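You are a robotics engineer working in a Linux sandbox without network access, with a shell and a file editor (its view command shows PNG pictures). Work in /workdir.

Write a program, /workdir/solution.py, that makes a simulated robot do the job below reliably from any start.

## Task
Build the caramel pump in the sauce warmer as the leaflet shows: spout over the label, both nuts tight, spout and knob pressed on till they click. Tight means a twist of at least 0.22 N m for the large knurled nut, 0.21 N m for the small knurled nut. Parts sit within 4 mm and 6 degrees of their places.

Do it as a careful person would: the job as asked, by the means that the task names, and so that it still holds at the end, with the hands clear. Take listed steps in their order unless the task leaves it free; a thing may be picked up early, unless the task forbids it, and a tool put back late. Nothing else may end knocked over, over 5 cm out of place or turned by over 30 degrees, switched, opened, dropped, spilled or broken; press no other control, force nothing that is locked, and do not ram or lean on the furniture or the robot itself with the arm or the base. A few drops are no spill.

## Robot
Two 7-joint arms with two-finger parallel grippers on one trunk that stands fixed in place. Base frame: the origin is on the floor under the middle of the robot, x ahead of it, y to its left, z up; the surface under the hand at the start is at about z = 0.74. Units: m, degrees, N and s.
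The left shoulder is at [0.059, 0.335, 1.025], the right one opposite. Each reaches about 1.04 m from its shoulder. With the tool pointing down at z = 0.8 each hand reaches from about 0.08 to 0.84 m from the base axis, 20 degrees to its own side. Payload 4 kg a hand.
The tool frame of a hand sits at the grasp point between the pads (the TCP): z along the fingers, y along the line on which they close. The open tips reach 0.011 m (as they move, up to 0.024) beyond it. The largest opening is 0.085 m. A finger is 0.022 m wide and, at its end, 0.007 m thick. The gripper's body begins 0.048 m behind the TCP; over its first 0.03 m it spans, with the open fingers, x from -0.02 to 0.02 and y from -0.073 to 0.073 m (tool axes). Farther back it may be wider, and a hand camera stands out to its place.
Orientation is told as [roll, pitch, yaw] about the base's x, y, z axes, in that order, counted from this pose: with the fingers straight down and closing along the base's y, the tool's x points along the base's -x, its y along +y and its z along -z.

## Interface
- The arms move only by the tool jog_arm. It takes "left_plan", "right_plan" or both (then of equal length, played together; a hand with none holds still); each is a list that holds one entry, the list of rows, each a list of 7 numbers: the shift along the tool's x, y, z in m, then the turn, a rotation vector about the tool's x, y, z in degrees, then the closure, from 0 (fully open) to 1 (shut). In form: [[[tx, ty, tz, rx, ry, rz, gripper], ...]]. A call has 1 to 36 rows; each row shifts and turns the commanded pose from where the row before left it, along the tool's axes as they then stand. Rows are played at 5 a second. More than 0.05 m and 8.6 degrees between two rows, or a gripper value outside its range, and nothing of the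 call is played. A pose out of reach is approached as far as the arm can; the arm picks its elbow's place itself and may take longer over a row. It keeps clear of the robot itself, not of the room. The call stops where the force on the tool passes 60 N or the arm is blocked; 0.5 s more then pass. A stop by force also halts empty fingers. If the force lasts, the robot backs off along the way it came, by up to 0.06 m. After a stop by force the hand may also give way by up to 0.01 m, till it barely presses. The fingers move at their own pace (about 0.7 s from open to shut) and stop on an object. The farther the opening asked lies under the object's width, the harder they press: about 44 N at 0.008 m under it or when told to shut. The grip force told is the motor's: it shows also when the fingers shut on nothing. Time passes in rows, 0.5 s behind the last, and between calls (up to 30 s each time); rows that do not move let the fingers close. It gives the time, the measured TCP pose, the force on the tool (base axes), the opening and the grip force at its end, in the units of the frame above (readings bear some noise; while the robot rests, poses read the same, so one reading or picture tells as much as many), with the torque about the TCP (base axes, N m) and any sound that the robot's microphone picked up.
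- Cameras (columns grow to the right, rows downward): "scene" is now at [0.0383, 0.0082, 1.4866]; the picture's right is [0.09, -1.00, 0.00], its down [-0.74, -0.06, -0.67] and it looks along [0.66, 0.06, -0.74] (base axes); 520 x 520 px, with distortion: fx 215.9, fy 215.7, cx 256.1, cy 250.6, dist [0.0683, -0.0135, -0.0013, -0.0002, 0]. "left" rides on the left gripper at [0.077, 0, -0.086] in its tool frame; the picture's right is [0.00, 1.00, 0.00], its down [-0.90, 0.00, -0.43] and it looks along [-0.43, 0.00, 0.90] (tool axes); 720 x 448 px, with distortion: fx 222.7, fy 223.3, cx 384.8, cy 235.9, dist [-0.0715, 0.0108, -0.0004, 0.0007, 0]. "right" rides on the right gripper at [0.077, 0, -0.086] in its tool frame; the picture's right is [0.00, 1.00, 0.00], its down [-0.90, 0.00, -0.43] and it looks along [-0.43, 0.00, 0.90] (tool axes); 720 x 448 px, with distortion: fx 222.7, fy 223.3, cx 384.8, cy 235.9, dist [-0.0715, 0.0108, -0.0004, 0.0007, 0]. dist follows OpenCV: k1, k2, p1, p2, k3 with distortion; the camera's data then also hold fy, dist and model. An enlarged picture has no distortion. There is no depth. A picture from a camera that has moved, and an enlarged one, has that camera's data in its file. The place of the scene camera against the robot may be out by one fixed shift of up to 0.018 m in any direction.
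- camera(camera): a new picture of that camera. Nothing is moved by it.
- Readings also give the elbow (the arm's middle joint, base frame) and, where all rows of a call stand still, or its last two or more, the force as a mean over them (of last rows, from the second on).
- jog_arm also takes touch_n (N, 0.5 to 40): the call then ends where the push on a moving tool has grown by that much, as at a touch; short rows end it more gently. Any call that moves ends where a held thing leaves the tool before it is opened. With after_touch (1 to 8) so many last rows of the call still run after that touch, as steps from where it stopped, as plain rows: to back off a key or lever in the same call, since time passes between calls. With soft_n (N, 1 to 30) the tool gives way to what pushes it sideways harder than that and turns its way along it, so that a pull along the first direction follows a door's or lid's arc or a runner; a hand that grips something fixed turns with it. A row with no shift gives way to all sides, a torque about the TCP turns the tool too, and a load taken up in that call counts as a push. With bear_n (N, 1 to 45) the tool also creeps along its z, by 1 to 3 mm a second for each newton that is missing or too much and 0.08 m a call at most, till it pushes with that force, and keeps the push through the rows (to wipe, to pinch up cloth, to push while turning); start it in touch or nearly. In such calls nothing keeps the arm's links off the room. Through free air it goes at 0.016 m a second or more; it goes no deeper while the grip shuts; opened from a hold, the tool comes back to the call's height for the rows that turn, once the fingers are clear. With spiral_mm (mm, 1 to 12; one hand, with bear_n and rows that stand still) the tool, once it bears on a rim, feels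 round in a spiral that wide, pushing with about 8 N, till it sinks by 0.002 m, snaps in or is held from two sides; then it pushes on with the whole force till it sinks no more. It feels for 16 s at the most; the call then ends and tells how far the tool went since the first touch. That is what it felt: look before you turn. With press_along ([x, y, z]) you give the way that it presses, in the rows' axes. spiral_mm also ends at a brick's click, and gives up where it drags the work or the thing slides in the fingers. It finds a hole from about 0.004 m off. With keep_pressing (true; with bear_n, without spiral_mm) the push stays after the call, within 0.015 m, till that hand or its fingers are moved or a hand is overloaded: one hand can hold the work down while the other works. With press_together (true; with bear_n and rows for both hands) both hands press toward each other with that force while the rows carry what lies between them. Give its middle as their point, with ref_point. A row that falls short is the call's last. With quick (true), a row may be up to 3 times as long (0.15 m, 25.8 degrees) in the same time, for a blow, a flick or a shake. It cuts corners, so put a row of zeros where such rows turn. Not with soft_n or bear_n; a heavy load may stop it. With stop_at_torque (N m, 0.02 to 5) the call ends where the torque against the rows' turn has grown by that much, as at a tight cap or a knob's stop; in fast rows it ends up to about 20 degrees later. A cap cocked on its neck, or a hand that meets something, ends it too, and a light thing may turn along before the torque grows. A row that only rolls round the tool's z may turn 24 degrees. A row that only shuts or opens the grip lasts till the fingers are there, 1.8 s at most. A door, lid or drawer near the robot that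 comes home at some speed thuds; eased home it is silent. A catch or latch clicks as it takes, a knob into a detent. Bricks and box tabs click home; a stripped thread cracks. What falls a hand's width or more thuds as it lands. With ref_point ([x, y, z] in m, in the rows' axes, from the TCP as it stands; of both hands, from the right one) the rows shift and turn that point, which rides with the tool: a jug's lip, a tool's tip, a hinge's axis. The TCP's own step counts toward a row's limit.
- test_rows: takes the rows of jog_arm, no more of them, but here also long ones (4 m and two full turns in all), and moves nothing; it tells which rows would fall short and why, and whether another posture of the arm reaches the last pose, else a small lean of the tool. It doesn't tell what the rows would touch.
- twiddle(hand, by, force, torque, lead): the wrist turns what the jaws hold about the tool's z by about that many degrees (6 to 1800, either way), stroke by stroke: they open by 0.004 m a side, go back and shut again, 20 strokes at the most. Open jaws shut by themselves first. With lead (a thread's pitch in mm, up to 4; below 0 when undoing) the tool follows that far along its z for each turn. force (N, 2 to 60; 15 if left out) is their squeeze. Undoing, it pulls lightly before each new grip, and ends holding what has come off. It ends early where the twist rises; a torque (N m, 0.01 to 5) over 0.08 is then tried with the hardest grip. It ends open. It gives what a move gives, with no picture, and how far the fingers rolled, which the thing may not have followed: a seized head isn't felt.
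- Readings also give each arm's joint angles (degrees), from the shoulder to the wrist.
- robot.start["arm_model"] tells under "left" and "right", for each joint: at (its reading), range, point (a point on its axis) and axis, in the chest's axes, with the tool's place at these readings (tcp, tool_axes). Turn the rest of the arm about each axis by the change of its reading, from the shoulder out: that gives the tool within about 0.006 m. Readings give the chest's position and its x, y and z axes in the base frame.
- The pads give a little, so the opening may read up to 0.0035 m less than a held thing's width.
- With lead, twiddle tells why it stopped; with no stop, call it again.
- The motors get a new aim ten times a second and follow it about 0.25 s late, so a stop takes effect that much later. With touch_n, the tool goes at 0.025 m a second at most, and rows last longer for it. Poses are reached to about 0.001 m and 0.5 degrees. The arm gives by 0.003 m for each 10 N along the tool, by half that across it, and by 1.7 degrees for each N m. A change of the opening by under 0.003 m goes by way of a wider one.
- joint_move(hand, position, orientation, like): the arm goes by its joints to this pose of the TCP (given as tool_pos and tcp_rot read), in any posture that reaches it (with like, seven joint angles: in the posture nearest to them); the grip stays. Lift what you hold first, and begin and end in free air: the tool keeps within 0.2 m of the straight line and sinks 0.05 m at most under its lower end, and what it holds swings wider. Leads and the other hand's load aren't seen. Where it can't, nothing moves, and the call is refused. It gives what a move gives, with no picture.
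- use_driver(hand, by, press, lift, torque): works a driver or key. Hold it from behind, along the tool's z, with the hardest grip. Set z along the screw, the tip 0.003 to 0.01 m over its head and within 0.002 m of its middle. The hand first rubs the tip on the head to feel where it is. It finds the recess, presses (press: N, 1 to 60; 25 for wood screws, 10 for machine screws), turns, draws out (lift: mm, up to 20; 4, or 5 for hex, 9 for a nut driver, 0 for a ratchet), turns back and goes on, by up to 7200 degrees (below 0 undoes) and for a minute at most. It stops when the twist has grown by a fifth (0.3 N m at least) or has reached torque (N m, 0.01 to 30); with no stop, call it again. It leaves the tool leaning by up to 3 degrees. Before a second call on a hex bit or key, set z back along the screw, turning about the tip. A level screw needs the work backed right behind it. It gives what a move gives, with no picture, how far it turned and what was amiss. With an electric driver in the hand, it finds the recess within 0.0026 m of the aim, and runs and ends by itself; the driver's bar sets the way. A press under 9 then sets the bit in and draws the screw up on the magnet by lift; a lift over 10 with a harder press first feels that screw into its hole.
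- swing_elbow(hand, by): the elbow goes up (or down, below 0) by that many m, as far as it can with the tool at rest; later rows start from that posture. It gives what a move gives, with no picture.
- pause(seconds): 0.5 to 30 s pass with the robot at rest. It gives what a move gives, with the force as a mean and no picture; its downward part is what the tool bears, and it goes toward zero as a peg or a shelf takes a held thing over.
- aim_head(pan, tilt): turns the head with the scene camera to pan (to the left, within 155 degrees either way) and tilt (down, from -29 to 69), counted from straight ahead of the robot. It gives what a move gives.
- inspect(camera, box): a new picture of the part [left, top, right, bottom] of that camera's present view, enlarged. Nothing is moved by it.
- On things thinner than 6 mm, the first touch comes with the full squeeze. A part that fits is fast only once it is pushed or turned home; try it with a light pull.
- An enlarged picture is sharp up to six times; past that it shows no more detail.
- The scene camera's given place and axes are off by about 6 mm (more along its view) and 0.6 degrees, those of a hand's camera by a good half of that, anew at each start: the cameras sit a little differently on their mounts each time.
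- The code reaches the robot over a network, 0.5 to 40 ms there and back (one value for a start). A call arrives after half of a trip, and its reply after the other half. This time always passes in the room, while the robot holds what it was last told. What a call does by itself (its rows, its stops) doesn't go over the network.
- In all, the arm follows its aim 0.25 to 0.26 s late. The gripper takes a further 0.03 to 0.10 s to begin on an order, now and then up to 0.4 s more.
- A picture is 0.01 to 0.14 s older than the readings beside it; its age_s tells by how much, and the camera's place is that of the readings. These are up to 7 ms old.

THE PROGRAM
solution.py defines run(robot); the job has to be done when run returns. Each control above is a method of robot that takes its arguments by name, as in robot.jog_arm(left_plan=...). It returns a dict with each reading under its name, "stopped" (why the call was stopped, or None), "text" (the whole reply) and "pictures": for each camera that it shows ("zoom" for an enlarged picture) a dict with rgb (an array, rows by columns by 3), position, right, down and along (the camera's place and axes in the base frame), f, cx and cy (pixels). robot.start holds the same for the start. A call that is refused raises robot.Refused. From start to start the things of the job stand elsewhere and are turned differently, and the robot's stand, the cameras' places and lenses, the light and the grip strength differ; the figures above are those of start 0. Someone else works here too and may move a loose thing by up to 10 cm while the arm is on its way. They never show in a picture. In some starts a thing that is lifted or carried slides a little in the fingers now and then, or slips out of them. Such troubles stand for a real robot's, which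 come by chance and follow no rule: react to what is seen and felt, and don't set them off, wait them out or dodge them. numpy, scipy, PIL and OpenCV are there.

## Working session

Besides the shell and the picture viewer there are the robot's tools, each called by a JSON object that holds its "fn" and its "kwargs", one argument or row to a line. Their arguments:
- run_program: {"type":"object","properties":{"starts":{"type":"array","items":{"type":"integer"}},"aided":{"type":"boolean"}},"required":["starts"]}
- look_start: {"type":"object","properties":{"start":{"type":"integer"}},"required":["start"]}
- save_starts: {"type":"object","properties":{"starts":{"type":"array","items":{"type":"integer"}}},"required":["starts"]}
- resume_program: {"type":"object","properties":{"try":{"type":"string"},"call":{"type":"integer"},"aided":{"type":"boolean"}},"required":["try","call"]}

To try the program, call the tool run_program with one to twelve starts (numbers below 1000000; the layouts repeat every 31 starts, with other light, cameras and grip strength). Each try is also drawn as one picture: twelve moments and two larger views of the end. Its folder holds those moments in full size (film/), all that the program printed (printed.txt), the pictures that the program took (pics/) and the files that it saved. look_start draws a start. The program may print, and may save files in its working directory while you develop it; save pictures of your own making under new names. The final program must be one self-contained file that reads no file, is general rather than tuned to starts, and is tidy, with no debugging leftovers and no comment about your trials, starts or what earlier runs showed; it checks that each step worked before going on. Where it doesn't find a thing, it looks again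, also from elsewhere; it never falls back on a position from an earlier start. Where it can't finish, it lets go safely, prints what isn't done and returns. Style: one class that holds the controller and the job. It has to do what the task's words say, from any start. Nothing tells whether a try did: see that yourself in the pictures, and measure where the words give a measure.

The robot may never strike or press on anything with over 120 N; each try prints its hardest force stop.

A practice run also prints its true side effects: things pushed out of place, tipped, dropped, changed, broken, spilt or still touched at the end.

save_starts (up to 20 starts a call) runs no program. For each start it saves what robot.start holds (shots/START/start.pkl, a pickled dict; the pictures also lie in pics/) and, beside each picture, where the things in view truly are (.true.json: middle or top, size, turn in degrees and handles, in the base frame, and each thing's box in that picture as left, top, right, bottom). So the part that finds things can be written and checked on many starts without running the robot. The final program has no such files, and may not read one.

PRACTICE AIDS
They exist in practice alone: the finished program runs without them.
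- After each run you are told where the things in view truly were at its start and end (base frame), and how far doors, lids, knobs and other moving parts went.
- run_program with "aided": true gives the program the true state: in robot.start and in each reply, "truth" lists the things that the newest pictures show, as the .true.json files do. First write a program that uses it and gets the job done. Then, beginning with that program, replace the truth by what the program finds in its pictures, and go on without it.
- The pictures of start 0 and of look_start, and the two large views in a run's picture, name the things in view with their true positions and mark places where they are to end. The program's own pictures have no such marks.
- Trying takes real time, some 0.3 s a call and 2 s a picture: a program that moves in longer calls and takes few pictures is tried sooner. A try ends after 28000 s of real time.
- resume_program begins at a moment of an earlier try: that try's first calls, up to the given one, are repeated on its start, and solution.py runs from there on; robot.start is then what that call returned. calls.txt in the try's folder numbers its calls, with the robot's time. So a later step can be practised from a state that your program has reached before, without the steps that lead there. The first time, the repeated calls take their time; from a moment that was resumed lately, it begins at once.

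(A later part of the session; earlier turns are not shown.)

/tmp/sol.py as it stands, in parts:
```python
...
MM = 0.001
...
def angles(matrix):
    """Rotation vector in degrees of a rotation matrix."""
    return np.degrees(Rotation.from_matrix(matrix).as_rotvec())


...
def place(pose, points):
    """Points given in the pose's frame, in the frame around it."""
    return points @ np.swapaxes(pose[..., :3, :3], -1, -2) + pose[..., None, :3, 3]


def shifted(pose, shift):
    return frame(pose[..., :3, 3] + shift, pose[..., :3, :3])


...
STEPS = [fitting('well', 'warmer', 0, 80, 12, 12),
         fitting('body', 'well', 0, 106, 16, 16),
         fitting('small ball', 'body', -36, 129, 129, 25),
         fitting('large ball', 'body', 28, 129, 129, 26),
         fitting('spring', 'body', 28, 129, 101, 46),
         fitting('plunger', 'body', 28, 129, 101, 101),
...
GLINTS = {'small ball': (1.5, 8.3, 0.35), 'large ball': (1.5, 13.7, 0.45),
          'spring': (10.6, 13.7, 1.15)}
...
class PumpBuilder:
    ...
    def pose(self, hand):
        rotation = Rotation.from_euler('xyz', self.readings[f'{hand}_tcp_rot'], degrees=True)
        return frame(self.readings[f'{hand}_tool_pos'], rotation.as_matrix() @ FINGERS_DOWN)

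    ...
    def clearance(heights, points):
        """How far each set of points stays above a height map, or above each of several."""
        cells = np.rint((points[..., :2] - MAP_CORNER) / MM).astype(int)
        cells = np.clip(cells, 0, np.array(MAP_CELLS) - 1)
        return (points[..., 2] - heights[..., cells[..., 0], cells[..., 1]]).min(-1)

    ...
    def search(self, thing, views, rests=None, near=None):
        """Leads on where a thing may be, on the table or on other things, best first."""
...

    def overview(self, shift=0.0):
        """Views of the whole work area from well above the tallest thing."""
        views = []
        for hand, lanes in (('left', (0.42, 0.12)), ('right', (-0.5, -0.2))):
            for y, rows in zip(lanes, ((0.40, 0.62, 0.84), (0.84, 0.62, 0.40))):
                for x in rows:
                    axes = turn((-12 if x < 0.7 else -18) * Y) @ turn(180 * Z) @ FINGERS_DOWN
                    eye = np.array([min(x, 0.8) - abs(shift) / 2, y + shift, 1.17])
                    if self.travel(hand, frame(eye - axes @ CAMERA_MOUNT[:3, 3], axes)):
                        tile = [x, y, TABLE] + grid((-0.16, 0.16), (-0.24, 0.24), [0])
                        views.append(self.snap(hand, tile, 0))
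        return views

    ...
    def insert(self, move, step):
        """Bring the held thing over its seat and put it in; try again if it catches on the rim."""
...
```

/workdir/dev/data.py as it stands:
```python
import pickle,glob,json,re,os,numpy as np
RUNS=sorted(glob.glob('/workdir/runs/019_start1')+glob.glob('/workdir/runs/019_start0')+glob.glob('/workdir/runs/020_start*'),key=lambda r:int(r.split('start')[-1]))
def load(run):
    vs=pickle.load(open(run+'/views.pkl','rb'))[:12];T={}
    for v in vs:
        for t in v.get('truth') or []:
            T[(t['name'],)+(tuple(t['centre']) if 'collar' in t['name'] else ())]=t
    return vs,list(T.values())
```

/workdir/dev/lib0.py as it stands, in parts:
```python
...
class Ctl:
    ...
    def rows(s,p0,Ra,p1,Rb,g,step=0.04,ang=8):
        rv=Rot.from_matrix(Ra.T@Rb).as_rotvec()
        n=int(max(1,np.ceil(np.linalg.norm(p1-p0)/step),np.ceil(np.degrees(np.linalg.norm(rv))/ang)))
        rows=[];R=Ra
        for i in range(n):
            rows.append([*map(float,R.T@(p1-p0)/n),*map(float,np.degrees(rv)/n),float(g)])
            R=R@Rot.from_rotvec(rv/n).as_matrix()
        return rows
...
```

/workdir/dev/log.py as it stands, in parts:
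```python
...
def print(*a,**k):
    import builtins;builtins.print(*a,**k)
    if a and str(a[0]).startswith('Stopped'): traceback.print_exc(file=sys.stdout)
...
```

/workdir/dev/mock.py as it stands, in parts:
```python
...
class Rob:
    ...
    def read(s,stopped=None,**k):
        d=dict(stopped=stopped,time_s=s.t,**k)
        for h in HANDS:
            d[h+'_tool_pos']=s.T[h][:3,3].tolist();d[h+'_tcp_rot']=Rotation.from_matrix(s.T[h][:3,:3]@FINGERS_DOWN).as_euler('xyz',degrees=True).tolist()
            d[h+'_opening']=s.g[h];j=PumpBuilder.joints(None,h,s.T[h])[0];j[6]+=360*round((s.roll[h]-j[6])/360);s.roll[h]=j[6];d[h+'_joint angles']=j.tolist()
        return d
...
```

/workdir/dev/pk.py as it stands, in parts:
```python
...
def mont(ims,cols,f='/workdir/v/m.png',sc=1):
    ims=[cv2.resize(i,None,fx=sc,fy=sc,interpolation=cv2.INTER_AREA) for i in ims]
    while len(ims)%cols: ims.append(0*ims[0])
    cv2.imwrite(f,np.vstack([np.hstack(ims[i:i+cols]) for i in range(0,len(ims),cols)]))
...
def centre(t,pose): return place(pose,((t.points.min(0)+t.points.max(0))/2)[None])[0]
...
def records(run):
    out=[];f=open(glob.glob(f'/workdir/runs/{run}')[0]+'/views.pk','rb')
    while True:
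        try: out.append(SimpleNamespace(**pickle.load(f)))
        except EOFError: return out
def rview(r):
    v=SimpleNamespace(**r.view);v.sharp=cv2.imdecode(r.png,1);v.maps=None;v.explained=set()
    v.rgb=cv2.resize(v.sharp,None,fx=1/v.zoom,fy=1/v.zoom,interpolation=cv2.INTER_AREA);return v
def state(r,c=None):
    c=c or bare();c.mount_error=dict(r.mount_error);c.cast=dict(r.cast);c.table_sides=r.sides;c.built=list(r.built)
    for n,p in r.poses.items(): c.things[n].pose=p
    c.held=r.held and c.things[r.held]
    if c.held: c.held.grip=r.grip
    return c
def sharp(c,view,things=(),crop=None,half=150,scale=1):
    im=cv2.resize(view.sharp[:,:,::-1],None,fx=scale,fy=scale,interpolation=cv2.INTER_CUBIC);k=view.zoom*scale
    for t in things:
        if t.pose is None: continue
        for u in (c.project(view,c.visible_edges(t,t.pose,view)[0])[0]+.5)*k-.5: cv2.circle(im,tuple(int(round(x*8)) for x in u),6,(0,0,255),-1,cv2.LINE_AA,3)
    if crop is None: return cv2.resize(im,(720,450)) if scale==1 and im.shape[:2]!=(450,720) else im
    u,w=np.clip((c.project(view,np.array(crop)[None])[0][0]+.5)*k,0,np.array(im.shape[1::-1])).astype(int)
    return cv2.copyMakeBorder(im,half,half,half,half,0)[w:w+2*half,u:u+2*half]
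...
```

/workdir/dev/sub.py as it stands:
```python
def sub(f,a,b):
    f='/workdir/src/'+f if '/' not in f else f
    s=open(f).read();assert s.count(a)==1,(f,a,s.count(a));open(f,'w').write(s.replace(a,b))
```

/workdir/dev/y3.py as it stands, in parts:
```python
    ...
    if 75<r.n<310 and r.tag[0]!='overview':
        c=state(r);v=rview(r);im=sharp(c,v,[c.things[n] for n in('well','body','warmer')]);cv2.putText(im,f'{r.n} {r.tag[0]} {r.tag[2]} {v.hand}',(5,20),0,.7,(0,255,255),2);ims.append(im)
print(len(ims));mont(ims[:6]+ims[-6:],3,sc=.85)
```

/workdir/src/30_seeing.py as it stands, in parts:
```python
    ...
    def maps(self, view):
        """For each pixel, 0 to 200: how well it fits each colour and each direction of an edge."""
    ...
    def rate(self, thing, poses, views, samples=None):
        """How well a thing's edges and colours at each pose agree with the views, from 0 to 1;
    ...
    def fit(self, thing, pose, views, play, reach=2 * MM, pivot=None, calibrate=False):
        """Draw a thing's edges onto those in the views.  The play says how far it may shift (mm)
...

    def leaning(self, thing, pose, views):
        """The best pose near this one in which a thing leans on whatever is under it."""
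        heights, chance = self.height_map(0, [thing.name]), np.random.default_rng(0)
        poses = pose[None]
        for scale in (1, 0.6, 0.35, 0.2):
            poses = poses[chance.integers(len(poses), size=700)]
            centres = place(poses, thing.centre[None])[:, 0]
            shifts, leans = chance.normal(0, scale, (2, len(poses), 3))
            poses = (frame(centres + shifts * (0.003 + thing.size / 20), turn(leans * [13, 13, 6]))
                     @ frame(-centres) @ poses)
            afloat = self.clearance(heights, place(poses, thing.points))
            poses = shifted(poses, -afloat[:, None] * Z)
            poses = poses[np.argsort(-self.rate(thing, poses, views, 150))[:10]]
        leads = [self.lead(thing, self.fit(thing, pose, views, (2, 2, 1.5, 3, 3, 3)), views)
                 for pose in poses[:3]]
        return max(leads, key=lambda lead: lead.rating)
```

View /workdir/v/m.png

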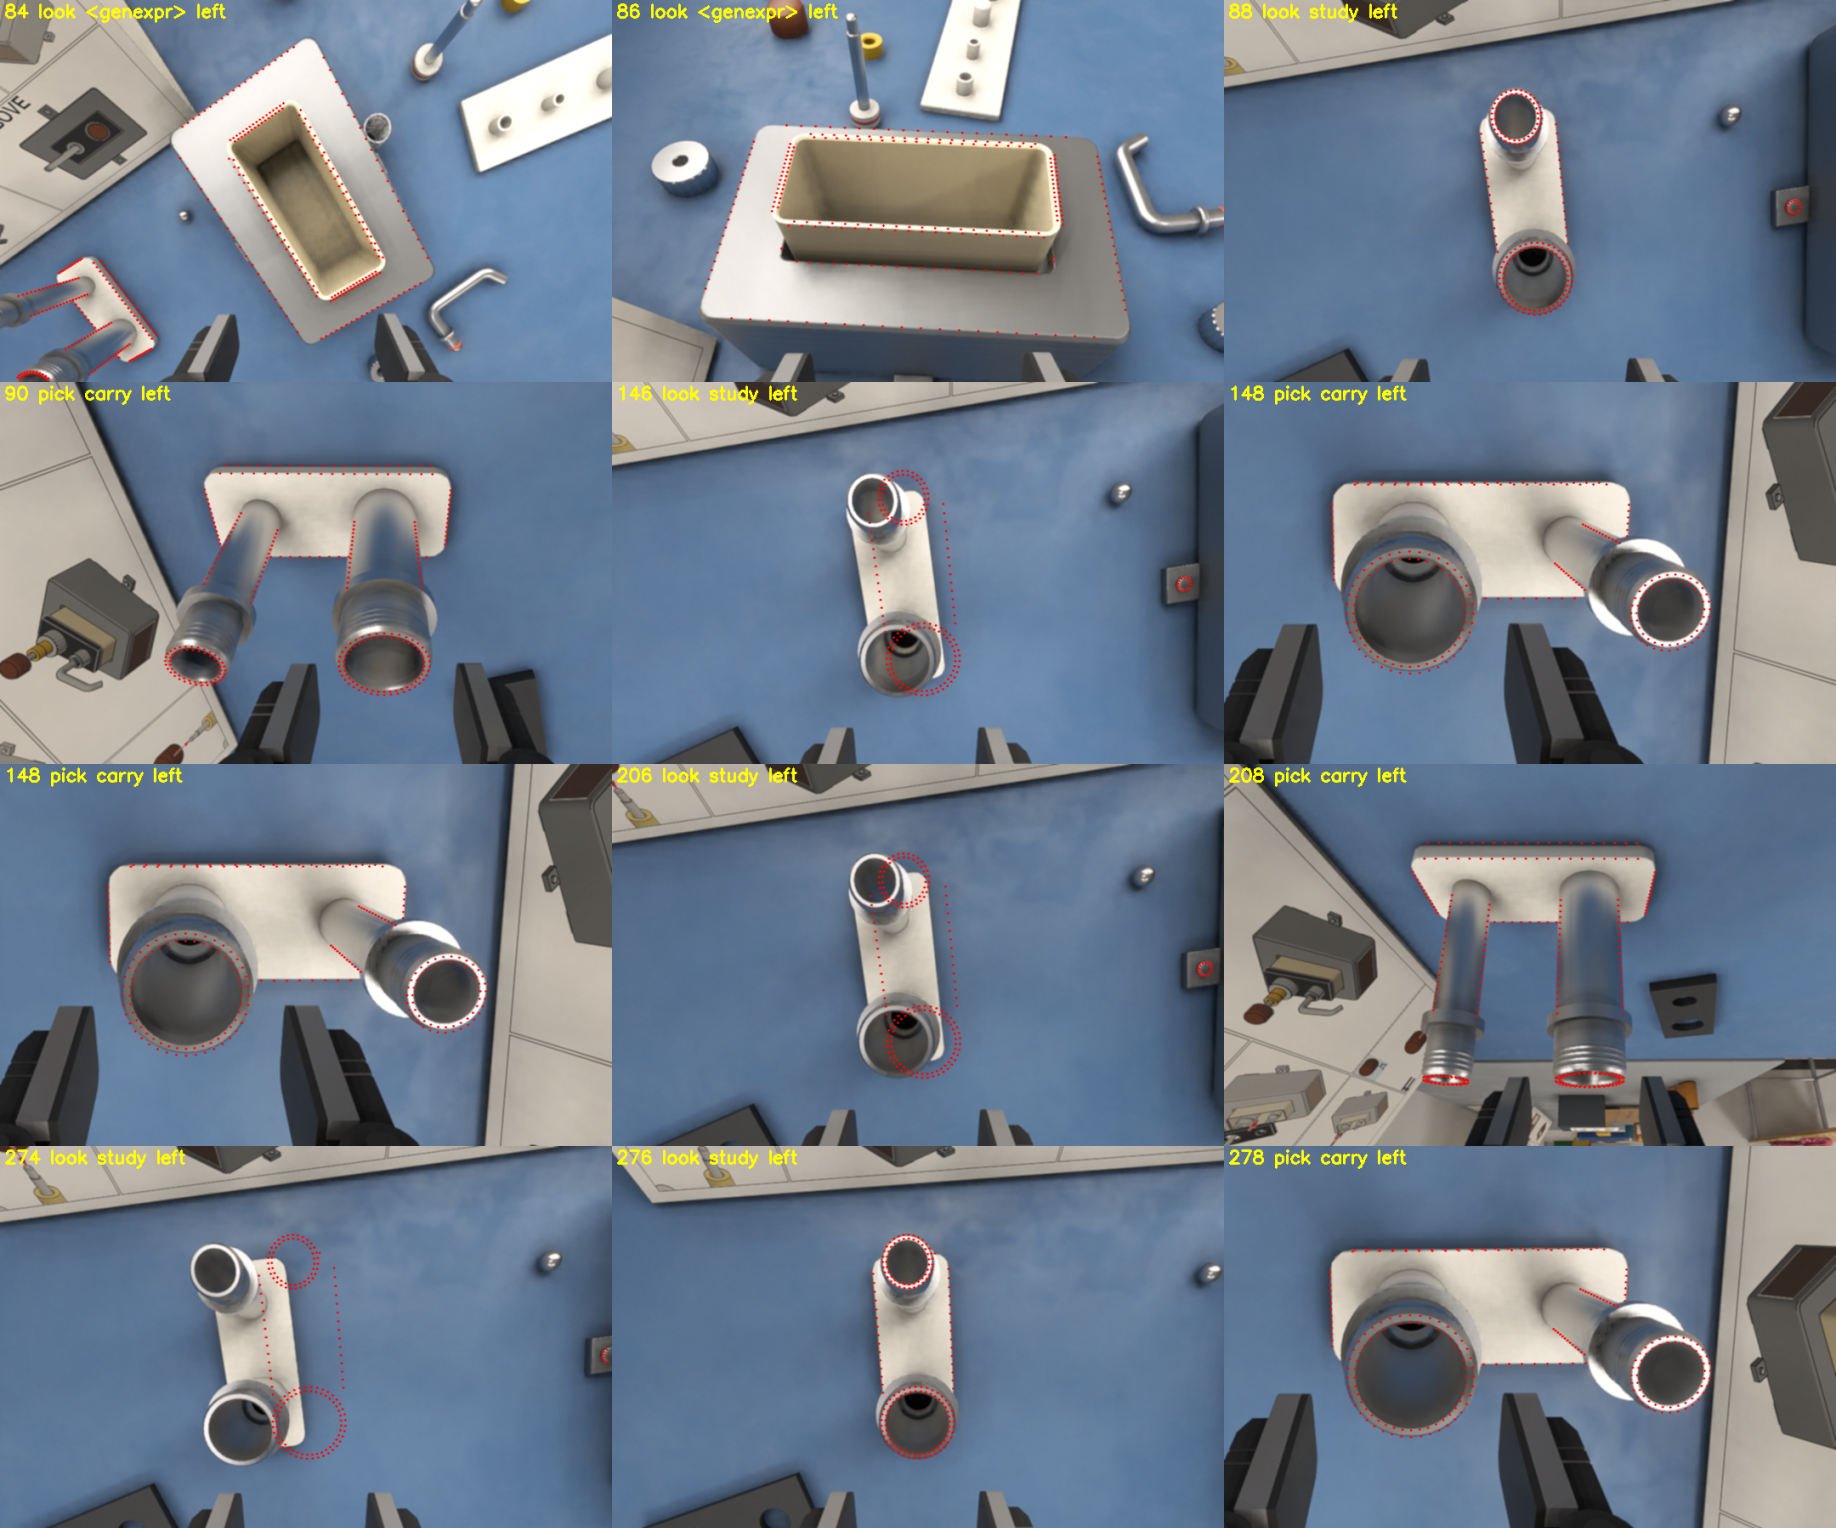

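```bash
cd /workdir; cat > dev/y4.py <<'E'
import glob,re,sys,collections
part=sys.argv[1];rows=[]
for f in sorted(glob.glob('/workdir/runs/0[23]*/log.txt')):
    if int(f.split('/')[3][:3])<27: continue
    L=open(f).read().split('\n');cur=None
    for l in L:
        m=re.search(rf'plan {part} (\w+) final .* tilt (\d+)>(\d+) pad (\[.*\])',l)
        if m: cur=[f.split('/')[3],m[1],int(m[2]),int(m[3]),m[4],'','',''];rows.append(cur)
        if cur is None: continue
        m=re.search(rf'pick {part} True gap (\S+)',l)
        if m and not cur[5]: cur[5]=m[1]
        if 'inhand' in l and not cur[7] and cur[5]: cur[7]=l.split('inhand')[1]
        m=re.search(rf'lower {part} (\w+)',l)
        if m: cur[6]+=m[1][0]
        if '=====' in l: cur=None
S=collections.defaultdict(list)
for r in rows:
    if r[6]: S[(r[2],r[3],r[4])].append(r[6])
for k in sorted(S): print(k,len(S[k]),collections.Counter(S[k]).most_common())
if len(sys.argv)>2:
    for r in rows:
        if r[7] or r[6][:1]=='F': print(*r)
E
python3 dev/y4.py body v | cut -c1-170
```

```text
(0, 0, '[ 28.   0. 104.]') 30 [('T', 30)]
(15, 15, '[ 28.   0. 104.]') 57 [('T', 36), ('FFFFF', 21)]
(30, 30, '[ 28.   0. 104.]') 7 [('T', 6), ('FFFFF', 1)]
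(33, 60, '[ 28.   0. 104.]') 3 [('FFFFF', 3)]
(34, 60, '[ 28.   0. 104.]') 1 [('FFFFF', 1)]
(45, 45, '[ 28.   0. 104.]') 10 [('FFFFF', 10)]
027_start10 right 15 15 [ 28.   0. 104.] 31.1 T  err[-0.5  0.5 -0.4] tilt 0.2/0 yaw0.0
027_start11 left 30 30 [ 28.   0. 104.] 31.2 T  err[-0.1  1.1 -0.2] tilt 0.2/2 yaw-0.0
027_start4 left 15 15 [ 28.   0. 104.] 31.9 T  err[-0.4  1.1 -0.1] tilt 0.1/1 yaw0.6
027_start6 left 15 15 [ 28.   0. 104.] 31.2 T  err[ 0.5  0.2 -0.1] tilt 0.1/0 yaw-0.2
027_start7 left 15 15 [ 28.   0. 104.] 31.2 T  err[-0.6  0.2 -0.6] tilt 0.2/0 yaw-0.3
027_start74 left 0 0 [ 28.   0. 104.] 31.3 T  err[ 0.1 -0.2  0.1] tilt 0.1/0 yaw-0.3
027_start75 left 0 0 [ 28.   0. 104.] 31.2 T  err[ 0.3  0.6 -0.3] tilt 0.1/0 yaw-0.4
027_start77 left 0 0 [ 28.   0. 104.] 31.1 T  err[-0.6 -0.1  0. ] tilt 0.1/0 yaw0.4
027_start81 right 15 15 [ 28.   0. 104.] 31.3 T  err[-0.2  0.4 -0.4] tilt 0.3/0 yaw0.6
027_start82 right 30 30 [ 28.   0. 104.] 31.2 T  err[-0.2  0.5  0.5] tilt 0.5/0 yaw-0.8
027_start9 right 15 15 [ 28.   0. 104.] 31.1 T  err[-0.2 -0.3  0.5] tilt 0.1/0 yaw0.0
028_start107 left 15 15 [ 28.   0. 104.] 31.3 T  err[-0.1  0.3 -0.2] tilt 0.1/0 yaw-0.3
028_start108 left 0 0 [ 28.   0. 104.] 31.1 T  err[ 0.2 -0.6 -0.5] tilt 0.4/0 yaw-0.1
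028_start110 left 15 15 [ 28.   0. 104.] 31.1 T  err[ 0.4 -0.4 -0.3] tilt 0.3/0 yaw0.5
028_start111 left 15 15 [ 28.   0. 104.] 31.2 T  err[ 0.2 -0.3 -0.3] tilt 0.1/0 yaw0.6
028_start112 right 15 15 [ 28.   0. 104.] 31.3 T  err[ 0.1  0.6 -0.1] tilt 0.2/0 yaw-0.1
028_start113 right 30 30 [ 28.   0. 104.] 31.3 T  err[ 0.1  0.  -0.7] tilt 0.4/1 yaw0.3
028_start114 left 0 0 [ 28.   0. 104.] 31.4 T  err[ 0.1  0.3 -0. ] tilt 0.3/1 yaw0.4
028_start116 left 15 15 [ 28.   0. 104.] 31.0 T  err[ 0.  -0.7 -0.5] tilt 0.1/0 yaw0.4
028_start117 left 0 0 [ 28.   0. 104.] 31.1 T  err[-0.6 -0.8  0.3] tilt 0.1/0 yaw-0.2
028_start118 right 0 0 [ 28.   0. 104.] 31.4 T  err[0.3 0.3 0.2] tilt 0.1/0 yaw-0.5
028_start119 left 0 0 [ 28.   0. 104.] 31.1 T  err[-0.1  0.4 -0.5] tilt 0.1/0 yaw0.2
028_start120 right 0 0 [ 28.   0. 104.] 31.6 T  err[ 0.2  1.1 -0.3] tilt 0.2/0 yaw0.2
029_start127 right 34 60 [ 28.   0. 104.] 31.3 FFFFF 
029_start127 right 33 60 [ 28.   0. 104.] 30.9 FFFFF 
029_start127 right 33 60 [ 28.   0. 104.] 31.1 FFFFF 
029_start127 right 33 60 [ 28.   0. 104.] 31.1 FFFFF 
030_start154 left 15 15 [ 28.   0. 104.] 31.2 FFFFF 
030_start154 left 15 15 [ 28.   0. 104.] 31.2 FFFFF 
030_start154 left 45 45 [ 28.   0. 104.] 31.2 FFFFF 
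030_start154 right 15 15 [ 28.   0. 104.] 31.0 FFFFF 
030_start154 right 15 15 [ 28.   0. 104.] 31.3 FFFFF 
030_start154 left 45 45 [ 28.   0. 104.] 31.6 FFFFF 
030_start154 right 15 15 [ 28.   0. 104.] 31.1 FFFFF 
030_start154 right 15 15 [ 28.   0. 104.] 31.2 FFFFF 
030_start154 left 15 15 [ 28.   0. 104.] 31.4 FFFFF 
030_start154 left 15 15 [ 28.   0. 104.] 31.1 FFFFF 
030_start154 right 45 45 [ 28.   0. 104.] 31.5 FFFFF 
030_start154 right 45 45 [ 28.   0. 104.] 31.0 FFFFF 
030_start154 left 45 45 [ 28.   0. 104.] 31.0 FFFFF 
030_start154 right 15 15 [ 28.   0. 104.] 30.9 FFFFF 
030_start154 right 15 15 [ 28.   0. 104.] 31.2 FFFFF 
030_start169 right 15 15 [ 28.   0. 104.] 31.2 FFFFF 
030_start169 right 15 15 [ 28.   0. 104.] 31.0 FFFFF 
030_start169 right 45 45 [ 28.   0. 104.] 31.4 FFFFF 
030_start169 right 45 45 [ 28.   0. 104.] 31.0 FFFFF 
030_start169 left 15 15 [ 28.   0. 104.] 31.4 FFFFF 
030_start169 right 15 15 [ 28.   0. 104.] 31.0 FFFFF 
030_start169 right 15 15 [ 28.   0. 104.] 31.3 FFFFF 
030_start169 left 15 15 [ 28.   0. 104.] 31.4 FFFFF 
030_start169 left 45 45 [ 28.   0. 104.] 31.2 FFFFF 
030_start169 left 15 15 [ 28.   0. 104.] 31.2 FFFFF 
030_start169 left 45 45 [ 28.   0. 104.] 31.3 FFFFF 
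030_start169 right 15 15 [ 28.   0. 104.] 31.1 FFFFF 
032_start222 left 30 30 [ 28.   0. 104.] 31.2 FFFFF 
033_start251 left 15 15 [ 28.   0. 104.] 31.3 FFFFF 
033_start251 left 15 15 [ 28.   0. 104.] 31.1 FFFFF 
033_start251 left 45 45 [ 28.   0. 104.] 31.4 FFFFF 
033_start251 left 15 15 [ 28.   0. 104.] 31.3 FFFFF 
```

```bash
cd /workdir/dev; cat > y5.py <<'E'
from pk import *
R=records('033_start252');ims=[]
for r in R:
    if r.n in(208,210) or r.n>226 and r.tag[0]!='overview':
        c=state(r);v=rview(r);im=sharp(c,v,[c.things[n] for n in('cover',)],crop=[.62,-.055,.87],half=200);cv2.putText(im,f'{r.n} {r.tag[0]} {r.tag[2]} {v.hand}',(5,20),0,.7,(0,255,255),2);ims.append(im)
print(len(ims));mont(ims[:12],4,sc=1)
E
python3 y5.py; cat slips.py; python3 slips.py 2>&1 | tail -60 | cut -c1-150
```

```text
21
import glob,numpy as np,re
for d in sorted(glob.glob('/workdir/runs/02[5-9]*')+glob.glob('/workdir/runs/0[3-9]*')):
    try: T=[eval(l) for l in open(d+'/trace.txt')]
    except Exception: continue
    log=open(d+'/log.txt').read().splitlines()
    for i,t in enumerate(T):
        if 'left the tool' in str(t[4].get('stopped')):
            pos=lambda t:[np.array(v) for k,v in t[4].items() if k.endswith('tool_pos')][0]
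            j=i-1
            while T[j][2]!='set_fingers': j-=1
            k=[n for n,l in enumerate(log) if l.startswith(f'{t[0]} ') and 'left the' in l][0]
            name=log[k+1].split(' slipped')[0][4:]
            nxt=[l for l in log[k:] if ' study '+name in l and 'True' in l][:1]
            s=(pos(t)-pos(T[j]))*1e3
            print(d[-12:],name,f"dt {t[4]['time_s']-T[j][4]['time_s']:.1f} xy {np.hypot(*s[:2]):.0f} z {s[2]:.0f}",nxt[0].split('tilt')[-1] if nxt else None)
s/025_start0 plunger dt 5.0 xy 285 z 150  97.6/96
s/025_start0 plunger dt 3.5 xy 38 z 25  96.7/96
s/025_start0 large nut dt 2.9 xy 113 z 39  0.0/0
s/025_start3 cover dt 5.3 xy 356 z 142  0.0/0 yaw0.2
s/025_start3 large nut dt 2.7 xy 52 z 117  0.0/0
/025_start33 spout dt 4.8 xy 63 z 102  97.0/97
/025_start33 knob dt 4.7 xy 274 z 175  90.2/90
/025_start36 body dt 3.4 xy 111 z 87  0.0/0 yaw0.2
/025_start44 cover dt 3.2 xy 139 z 42  0.0/0 yaw0.3
/027_start10 body dt 3.5 xy 157 z 98  0.1/0 yaw-0.2
/027_start10 cover dt 5.5 xy 327 z 142  0.0/0 yaw-0.1
/027_start76 large ball dt 1.0 xy 1 z 7  0.0/15
/027_start77 spout dt 20.9 xy 340 z 155  96.7/97
028_start112 cover dt 4.8 xy 240 z 130  0.0/0 yaw-0.0
028_start114 323s   travel failed look right [ 576.3  -80.4 1039.9] [26. 28.  0. 71. -0. 68. -0.] [-20.7, 65.4, -42.2, 93.0, -34.1, 20.3, -69.6] dt 1.
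028_start114 small nut dt 3.5 xy 122 z 137  180.0/180
028_start120 body dt 4.4 xy 309 z 96  0.2/0 yaw-0.1
028_start120 spring dt 3.0 xy 156 z 28  0.0/0
028_start120 spring dt 3.1 xy 144 z 38  91.1/90
Traceback (most recent call last):
  File "/workdir/dev/slips.py", line 10, in <module>
    while T[j][2]!='set_fingers': j-=1
          ~^^^
IndexError: list index out of range
```

View /workdir/v/m.png

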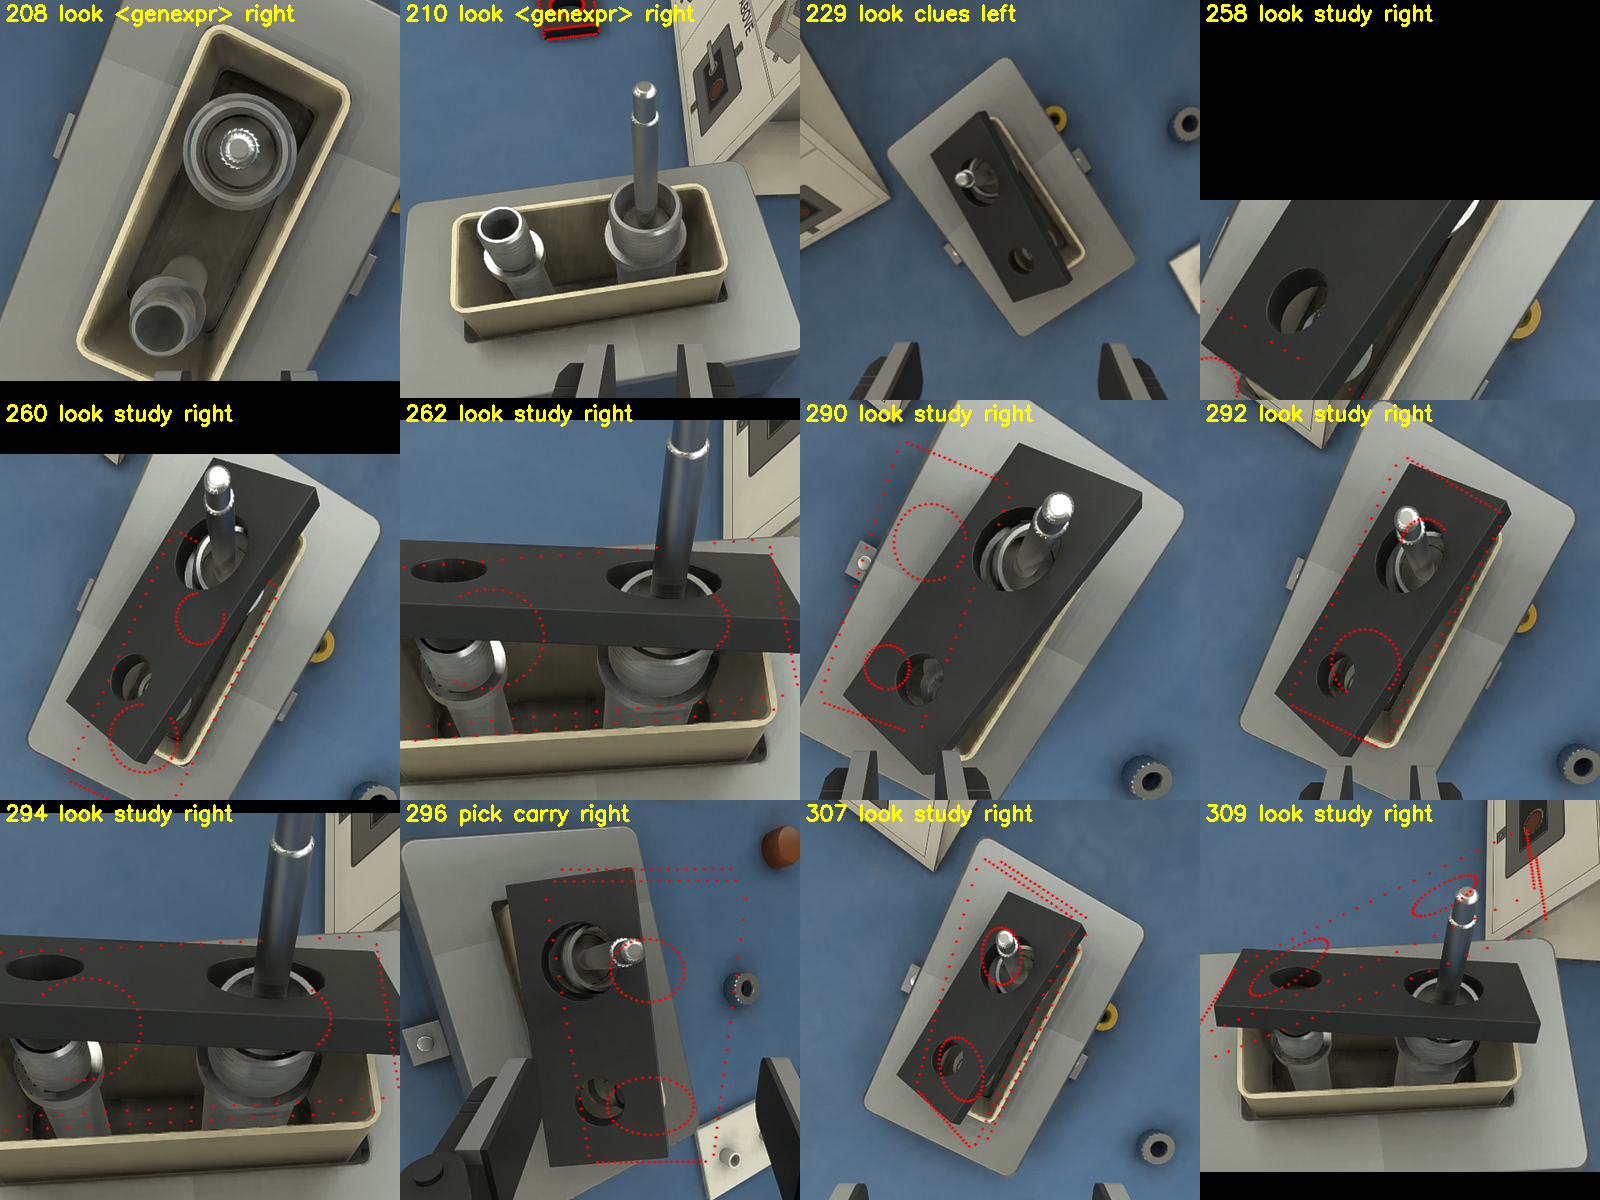

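```bash
cd /workdir/dev; cat > slips.py <<'E'
import glob,numpy as np,re
np.set_printoptions(suppress=True,precision=0)
for d in sorted(glob.glob('/workdir/runs/02[5-9]*')+glob.glob('/workdir/runs/0[3-9]*')):
    try: T=[eval(l) for l in open(d+'/trace.txt')]
    except Exception: continue
    log=open(d+'/log.txt').read().splitlines()
    w=[l for l in log if ' calib ' in l]
    if not w: continue
    w=np.array(re.findall(r'-?\d+\.\d*',w[0].split('[')[1])[:3],float)
    for i,t in enumerate(T):
        if 'left the tool' in str(t[4].get('stopped')):
            pos=lambda t:[np.array(v) for k,v in t[4].items() if k.endswith('tool_pos')][0]
            j=i-1
            while j>0 and T[j][2]!='set_fingers': j-=1
            k=[n for n,l in enumerate(log) if l.startswith(f'{t[0]} ') and 'left the' in l][0]
            name=[l for l in log[k:k+4] if 'slipped' in l]
            if not name or any('FORCED' in l for l in log[k-2:k+3]): continue
            name=name[0].split(' slipped')[0][4:]
            s=(pos(t)-pos(T[j]))*1e3
            print(d[-12:],name,t[2],f"dt {t[4]['time_s']-T[j][4]['time_s']:.1f} xy {np.hypot(*s[:2]):.0f} z {s[2]:.0f} from warmer",pos(t)*1e3-w)
E
python3 slips.py | cut -c1-110; grep -E "^\((22[1-7])," ../runs/033_start252/trace.txt | sed 's/left_//g; s/.joint angles.*//' | cut -c1-420
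```

```text
s/025_start0 plunger travel dt 5.0 xy 285 z 150 from warmer [ 30.  -5. 228.]
s/025_start0 plunger travel dt 3.5 xy 38 z 25 from warmer [  10. -175.   61.]
s/025_start0 large nut travel dt 2.9 xy 113 z 39 from warmer [ 169. -163.   67.]
s/025_start3 cover travel dt 5.3 xy 356 z 142 from warmer [-27.  98. 163.]
s/025_start3 large nut travel dt 2.7 xy 52 z 117 from warmer [143. -64. 144.]
/025_start33 spout travel dt 4.8 xy 63 z 102 from warmer [-157.  -66.  129.]
/025_start33 knob travel dt 4.7 xy 274 z 175 from warmer [ 24. -81. 201.]
/025_start36 body travel dt 3.4 xy 111 z 87 from warmer [-31. 172. 207.]
/025_start44 cover travel dt 3.2 xy 139 z 42 from warmer [-36. 193.  63.]
/027_start10 body travel dt 3.5 xy 157 z 98 from warmer [-86.  97. 217.]
/027_start10 cover travel dt 5.5 xy 327 z 142 from warmer [-25.  90. 166.]
/027_start76 large ball pick dt 1.0 xy 1 z 7 from warmer [36. -5. 52.]
/027_start77 spout bear dt 20.9 xy 340 z 155 from warmer [-57.  19. 187.]
028_start112 cover travel dt 4.8 xy 240 z 130 from warmer [ -8. 137. 153.]
028_start114 small nut travel dt 3.5 xy 122 z 137 from warmer [-19. -68. 163.]
028_start120 body travel dt 4.4 xy 309 z 96 from warmer [-39.  96. 216.]
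028_start120 spring travel dt 3.0 xy 156 z 28 from warmer [-126. -237.   88.]
028_start120 spring travel dt 3.1 xy 144 z 38 from warmer [-112. -215.   98.]
(221, 'jog_arm', 'pick', {'touch_n': 6}, {'stopped': None, 'time_s': 457.9, 'tool_pos': [0.6178, 0.3392, 0.7646], 'tcp_rot': [0.1, 0.2, 90.5], 'wrist_force': [-0.2, 0.1, -0.3], 'wrist_torque': [0.0, -0.04, -0.01], 'opening': 0.0641, 'finger_force': 0.2, 
(222, 'jog_arm', 'settle', {}, {'stopped': None, 'time_s': 458.8, 'tool_pos': [0.6173, 0.3382, 0.7625], 'tcp_rot': [0.1, 0.2, 90.5], 'wrist_force': [-0.2, -0.5, -0.5], 'wrist_torque': [0.01, -0.01, -0.01], 'opening': 0.0641, 'finger_force': 0.0, 
(223, 'jog_arm', 'set_fingers', {}, {'stopped': None, 'time_s': 460.3, 'tool_pos': [0.6177, 0.3377, 0.7627], 'tcp_rot': [0.0, -0.2, 90.5], 'wrist_force': [1.1, -0.8, 3.0], 'mean force': [-0.04, 0.03, 1.01], 'wrist_torque': [0.22, 0.01, -0.05], 'opening': 0.0559, 'finger_force': 33.6, 
(224, 'jog_arm', 'pick', {'touch_n': 20}, {'stopped': None, 'time_s': 461.6, 'tool_pos': [0.6186, 0.339, 0.782], 'tcp_rot': [0.0, -0.1, 90.5], 'wrist_force': [-0.3, -0.1, -0.8], 'wrist_torque': [-0.01, 0.01, 0.02], 'opening': 0.0559, 'finger_force': 33.4, 
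(225, 'jog_arm', 'travel', {}, {'stopped': None, 'time_s': 466.7, 'tool_pos': [0.6002, -0.0596, 0.9723], 'tcp_rot': [0.0, -0.1, 179.3], 'wrist_force': [-0.1, 0.3, 0.2], 'mean force': [0.13, -0.64, -0.43], 'wrist_torque': [0.01, 0.0, -0.01], 'opening': 0.0559, 'finger_force': 33.5, 
(226, 'jog_arm', 'settle', {}, {'stopped': 'stopped in row 3 (left hand): the held thing left the tool; the commanded pose is now the measured one', 'time_s': 468.2, 'tool_pos': [0.601, -0.0597, 0.9592], 'tcp_rot': [0.1, 0.1, 179.2], 'wrist_force': [0.4, -0.2, -0.2], 'wrist_torque': [0.03, 0.01, -0.01], 'opening': 0.0, 'finger_force': 25.7, 
(227, 'jog_arm', 'set_fingers', {}, {'stopped': None, 'time_s': 469.5, 'tool_pos': [0.6012, -0.0595, 0.959], 'tcp_rot': [0.1, 0.1, 179.2], 'wrist_force': [0.1, -0.4, -0.7], 'mean force': [-0.19, -0.13, 0.06], 'wrist_torque': [-0.01, 0.01, 0.01], 'opening': 0.0643, 'finger_force': 0.1, Traceback (most recent call last):
  File "/workdir/dev/slips.py", line 19, in <module>
    s=(pos(t)-pos(T[j]))*1e3
              ~~~^^^^^^
  File "/workdir/dev/slips.py", line 12, in <lambda>
    pos=lambda t:[np.array(v) for k,v in t[4].items() if k.endswith('tool_pos')][0]
                 ~~~~~~~~~~~~~~~~~~~~~~~~~~~~~~~~~~~~~~~~~~~~~~~~~~~~~~~~~~~~~~~^^^
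IndexError: list index out of range
```

```bash
cd /workdir/dev; sed -i "s/            s=(pos(t)-pos(T\[j\]))\*1e3/            if j==0: continue\n            s=(pos(t)-pos(T[j]))*1e3/" slips.py; python3 slips.py | cut -c1-110 | tail -n +19; grep -A6 "plunger slipped" ../runs/025_start0/log.txt | head -8 | cut -c1-150;  grep -B3 -A6 "spout slipped" ../runs/027_start77/log.txt | head -12 | cut -c1-150
```

```text
033_start252 cover settle dt 7.9 xy 398 z 196 from warmer [ -9.  -0. 219.]
033_start253 body travel dt 4.5 xy 101 z 81 from warmer [-35. 180. 200.]
033_start253 body travel dt 4.1 xy 23 z 22 from warmer [-54. 219. 140.]
033_start253 large nut travel dt 4.3 xy 141 z 209 from warmer [ 32.  -7. 234.]
033_start256 plunger travel dt 4.3 xy 174 z 144 from warmer [ 18. -28. 223.]
033_start256 spout travel dt 4.5 xy 148 z 20 from warmer [-207.  -71.   55.]
033_start257 first collar travel dt 4.4 xy 182 z 170 from warmer [ 68. -73. 197.]
The plunger slipped out of the fingers.
216 438s   travel failed insert right [638.5  39.4 967.5] [33. 49.  0. 45.  0. 75. -3.] [18.5, 54.7, -43.4, 44.7, 37.0, 80.0, -17.7]
222 448s study plunger True 0.61 v2 moved 2 err[ 0.5 -2.6 -0.1] tilt 97.6/96
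222 448s plan plunger right relay [ 660.  -226.   753.8] tilt 8>7 pad [0. 0. 6.] 9s
230 472s pick plunger True gap 24.6 
231 475s   ! jog_arm {} stopped in row 10 (right hand): the held thing left the tool; the commanded pose is now th   travel
The plunger slipped out of the fingers.
231 475s   travel failed set_down right [ 660.  -217.5  799.2] [14. 55.  0. 65.  7. 62. 73.] [3.9, 55.1, -27.2, 71.6, 21.7, 57.8, -65.7]
388 930s pick spout True gap 12.5 
391 941s inhand err[-4.1  5.9 -3.2] tilt 0.5/6
400 950s   ! jog_arm {'bear_n': 5} stopped in row 5 (left hand): the held thing left the tool; the commanded pose is now the  thud  bear
The spout slipped out of the fingers.
400 950s lower spout False lost [0.7, -0.3, -0.8]
406 971s study spout True 0.55 v1 moved 1 err[ 0.1 -0.4  0.3] tilt 96.7/97
406 971s plan spout left final [572.5  41.4 855. ] tilt 7>90 pad [-26.    0.   56.2] 3s
418 998s pick spout True gap 12.9 
420 1005s inhand err[-0.4 -0.7 -1.5] tilt 0.3/1
426 1014s   ! jog_arm {'bear_n': 8} None snap  bear
```

```bash
cd /workdir; python3 - <<'E'
import sys;sys.path.insert(0,'/workdir/dev')
from sub import sub
sub('30_seeing.py','''    def leaning(self, thing, pose, views):
        """The best pose near this one in which a thing leans on whatever is under it."""
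''','''    def leaning(self, thing, pose, views, hanging=False):
        """The best pose near this one in which a thing leans on whatever is under it, or, if it
        may be hanging on a rod or in a hole, the best one at any height."""
''')
sub('30_seeing.py','''            afloat = self.clearance(heights, place(poses, thing.points))
            poses = shifted(poses, -afloat[:, None] * Z)
''','''            if not hanging:
                afloat = self.clearance(heights, place(poses, thing.points))
                poses = shifted(poses, -afloat[:, None] * Z)
''')
E
cd dev; cat > y6.py <<'E'
from pk import *
import collections
S=collections.defaultdict(list)
for run in sorted(glob.glob('/workdir/runs/'+sys.argv[1])):
    R=[r for r in records(run.split('/')[-1]) if 'review' in r.tag];pairs=[(a,b) for a,b in zip(R[::2],R[1::2]) if b.n-a.n<5]
    for a,b in pairs:
        if 'tighten' in b.tag: k=len(b.built)-1
        else: k=len(b.built)
        for j,what in ((k,'present'),(k+1,'absent')):
            if j>=len(STEPS) or STEPS[j].part in GLINTS or (what=='present')==('tighten' in b.tag) and 'nut' in STEPS[k].part: continue
            c=state(b);st=STEPS[j];t=c.things[st.part];V=[rview(a),rview(b)]
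            for v in V: c.maps(v)[0]=200
            seat=c.seat(st);t.pose=seat
            P=np.array([c.fit(t,shifted(seat,r*MM*Z),V,(1.2,1.2,.1,.1,.1,2)) for r in(0,6,10,14)]);ra=c.rate(t,P,V)
            L=c.leaning(t,shifted(seat,.01*Z),V,True)
            S[st.part,what].append((ra[0],ra[1:].max(),L.rating))
for k in sorted(S):
    a=np.array(S[k]);print(k,len(a),'seat',(100*np.percentile(a[:,0],[0,10,50,90,100])).round(),'hang',(100*np.percentile(a[:,2],[0,10,50,90,100])).round())
E
OMP_NUM_THREADS=1 timeout 570 python3 y6.py '033_*' > /tmp/a.txt & OMP_NUM_THREADS=1 timeout 570 python3 y6.py '028_*' > /tmp/b.txt; wait; cat /tmp/a.txt /tmp/b.txt
```

```text
('body', 'absent') 10 seat [ 4.  4.  5.  9. 10.] hang [ 8. 14. 16. 21. 22.]
('body', 'present') 10 seat [70. 72. 78. 81. 82.] hang [65. 71. 75. 80. 81.]
('cover', 'absent') 10 seat [26. 31. 36. 40. 42.] hang [24. 35. 40. 54. 54.]
('cover', 'present') 9 seat [80. 82. 85. 86. 86.] hang [47. 54. 60. 61. 61.]
('first collar', 'absent') 18 seat [1. 1. 1. 2. 2.] hang [ 1.  1.  2.  4. 17.]
('first collar', 'present') 9 seat [82. 83. 85. 88. 89.] hang [32. 35. 37. 40. 49.]
('knob', 'absent') 9 seat [0. 0. 1. 1. 1.] hang [1. 1. 1. 1. 1.]
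('knob', 'present') 9 seat [54. 71. 81. 85. 85.] hang [46. 60. 68. 71. 72.]
('large nut', 'present') 18 seat [23. 24. 55. 82. 83.] hang [11. 17. 40. 56. 56.]
('plunger', 'absent') 10 seat [ 7.  7. 10. 13. 14.] hang [34. 38. 44. 47. 49.]
('plunger', 'present') 10 seat [41. 41. 43. 45. 46.] hang [20. 21. 45. 51. 51.]
('second collar', 'absent') 9 seat [46. 46. 48. 53. 56.] hang [16. 17. 20. 21. 22.]
('second collar', 'present') 9 seat [82. 83. 84. 86. 86.] hang [28. 30. 35. 36. 36.]
('small nut', 'absent') 9 seat [30. 31. 33. 35. 35.] hang [14. 15. 18. 27. 39.]
('small nut', 'present') 9 seat [77. 78. 82. 84. 84.] hang [60. 62. 79. 83. 84.]
('spout', 'present') 18 seat [27. 28. 48. 65. 67.] hang [36. 42. 48. 55. 66.]
('well', 'present') 10 seat [92. 92. 94. 95. 96.] hang [92. 92. 93. 95. 95.]
('body', 'absent') 12 seat [4. 5. 6. 7. 8.] hang [ 9. 14. 18. 21. 22.]
('body', 'present') 12 seat [74. 75. 79. 81. 82.] hang [72. 74. 79. 81. 82.]
('cover', 'absent') 12 seat [30. 31. 36. 40. 42.] hang [30. 34. 38. 46. 48.]
('cover', 'present') 12 seat [81. 83. 85. 86. 87.] hang [55. 58. 60. 61. 62.]
('first collar', 'absent') 22 seat [1. 1. 1. 2. 2.] hang [1. 1. 2. 4. 5.]
('first collar', 'present') 11 seat [75. 84. 85. 89. 89.] hang [32. 34. 36. 37. 40.]
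('knob', 'absent') 11 seat [0. 0. 1. 1. 1.] hang [1. 1. 1. 1. 1.]
('knob', 'present') 11 seat [63. 74. 82. 85. 86.] hang [52. 61. 70. 71. 74.]
('large nut', 'present') 22 seat [24. 25. 54. 83. 84.] hang [18. 20. 36. 56. 57.]
('plunger', 'absent') 12 seat [ 7.  7.  9. 11. 12.] hang [12. 38. 43. 49. 51.]
('plunger', 'present') 12 seat [37. 38. 44. 46. 46.] hang [19. 26. 44. 51. 55.]
('second collar', 'absent') 11 seat [43. 45. 48. 56. 58.] hang [13. 16. 21. 23. 25.]
('second collar', 'present') 11 seat [77. 83. 84. 85. 86.] hang [29. 32. 35. 36. 37.]
('small nut', 'absent') 12 seat [26. 28. 32. 34. 35.] hang [12. 14. 21. 25. 36.]
('small nut', 'present') 11 seat [75. 80. 82. 83. 85.] hang [49. 51. 81. 83. 83.]
('spout', 'present') 22 seat [27. 29. 48. 64. 70.] hang [ 5. 36. 46. 53. 67.]
('well', 'present') 12 seat [92. 92. 94. 95. 95.] hang [88. 90. 94. 95. 95.]
```

```bash
cd /workdir/dev; cat > y7.py <<'E'
from pk import *
R={r.n:r for r in records('033_start252')};ims=[]
for a,b in((260,262),(292,294),(307,309)):
    c=state(R[b]);st=STEPS[6];t=c.things['cover'];V=[rview(R[a]),rview(R[b])]
    for v in V: c.maps(v)[0]=200
    seat=c.seat(st);t.pose=seat
    P=np.array([c.fit(t,shifted(seat,r*MM*Z),V,(1.2,1.2,.1,.1,.1,2)) for r in(0,6,10,14)]);ra=c.rate(t,P,V)
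    t0=time.time();L=c.leaning(t,shifted(seat,.015*Z),V,True);t.pose=L.pose
    print(ra,L.rating,c.rate(t,L.pose[None],V),centre(t,L.pose)*1e3,angles(L.pose[:3,:3]),time.time()-t0)
    ims+=[sharp(c,v,[t],crop=[.62,-.055,.87],half=220) for v in V]
mont(ims,3)
E
python3 y7.py
```

```text
[0.39 0.33 0.33 0.32] 0.3039314021076095 [0.43] [611.59 -56.46 859.71] [-10.26  -5.44   2.87] 0.7173357009887695
[0.39 0.32 0.32 0.3 ] 0.43276370302545225 [0.54] [609.69 -50.73 864.36] [-26.33  -0.86  -7.24] 0.6747171878814697
[0.46 0.41 0.38 0.39] 0.6438240844086132 [0.76] [610.89 -48.98 866.44] [-35.8    3.19  -6.08] 0.6574056148529053
```

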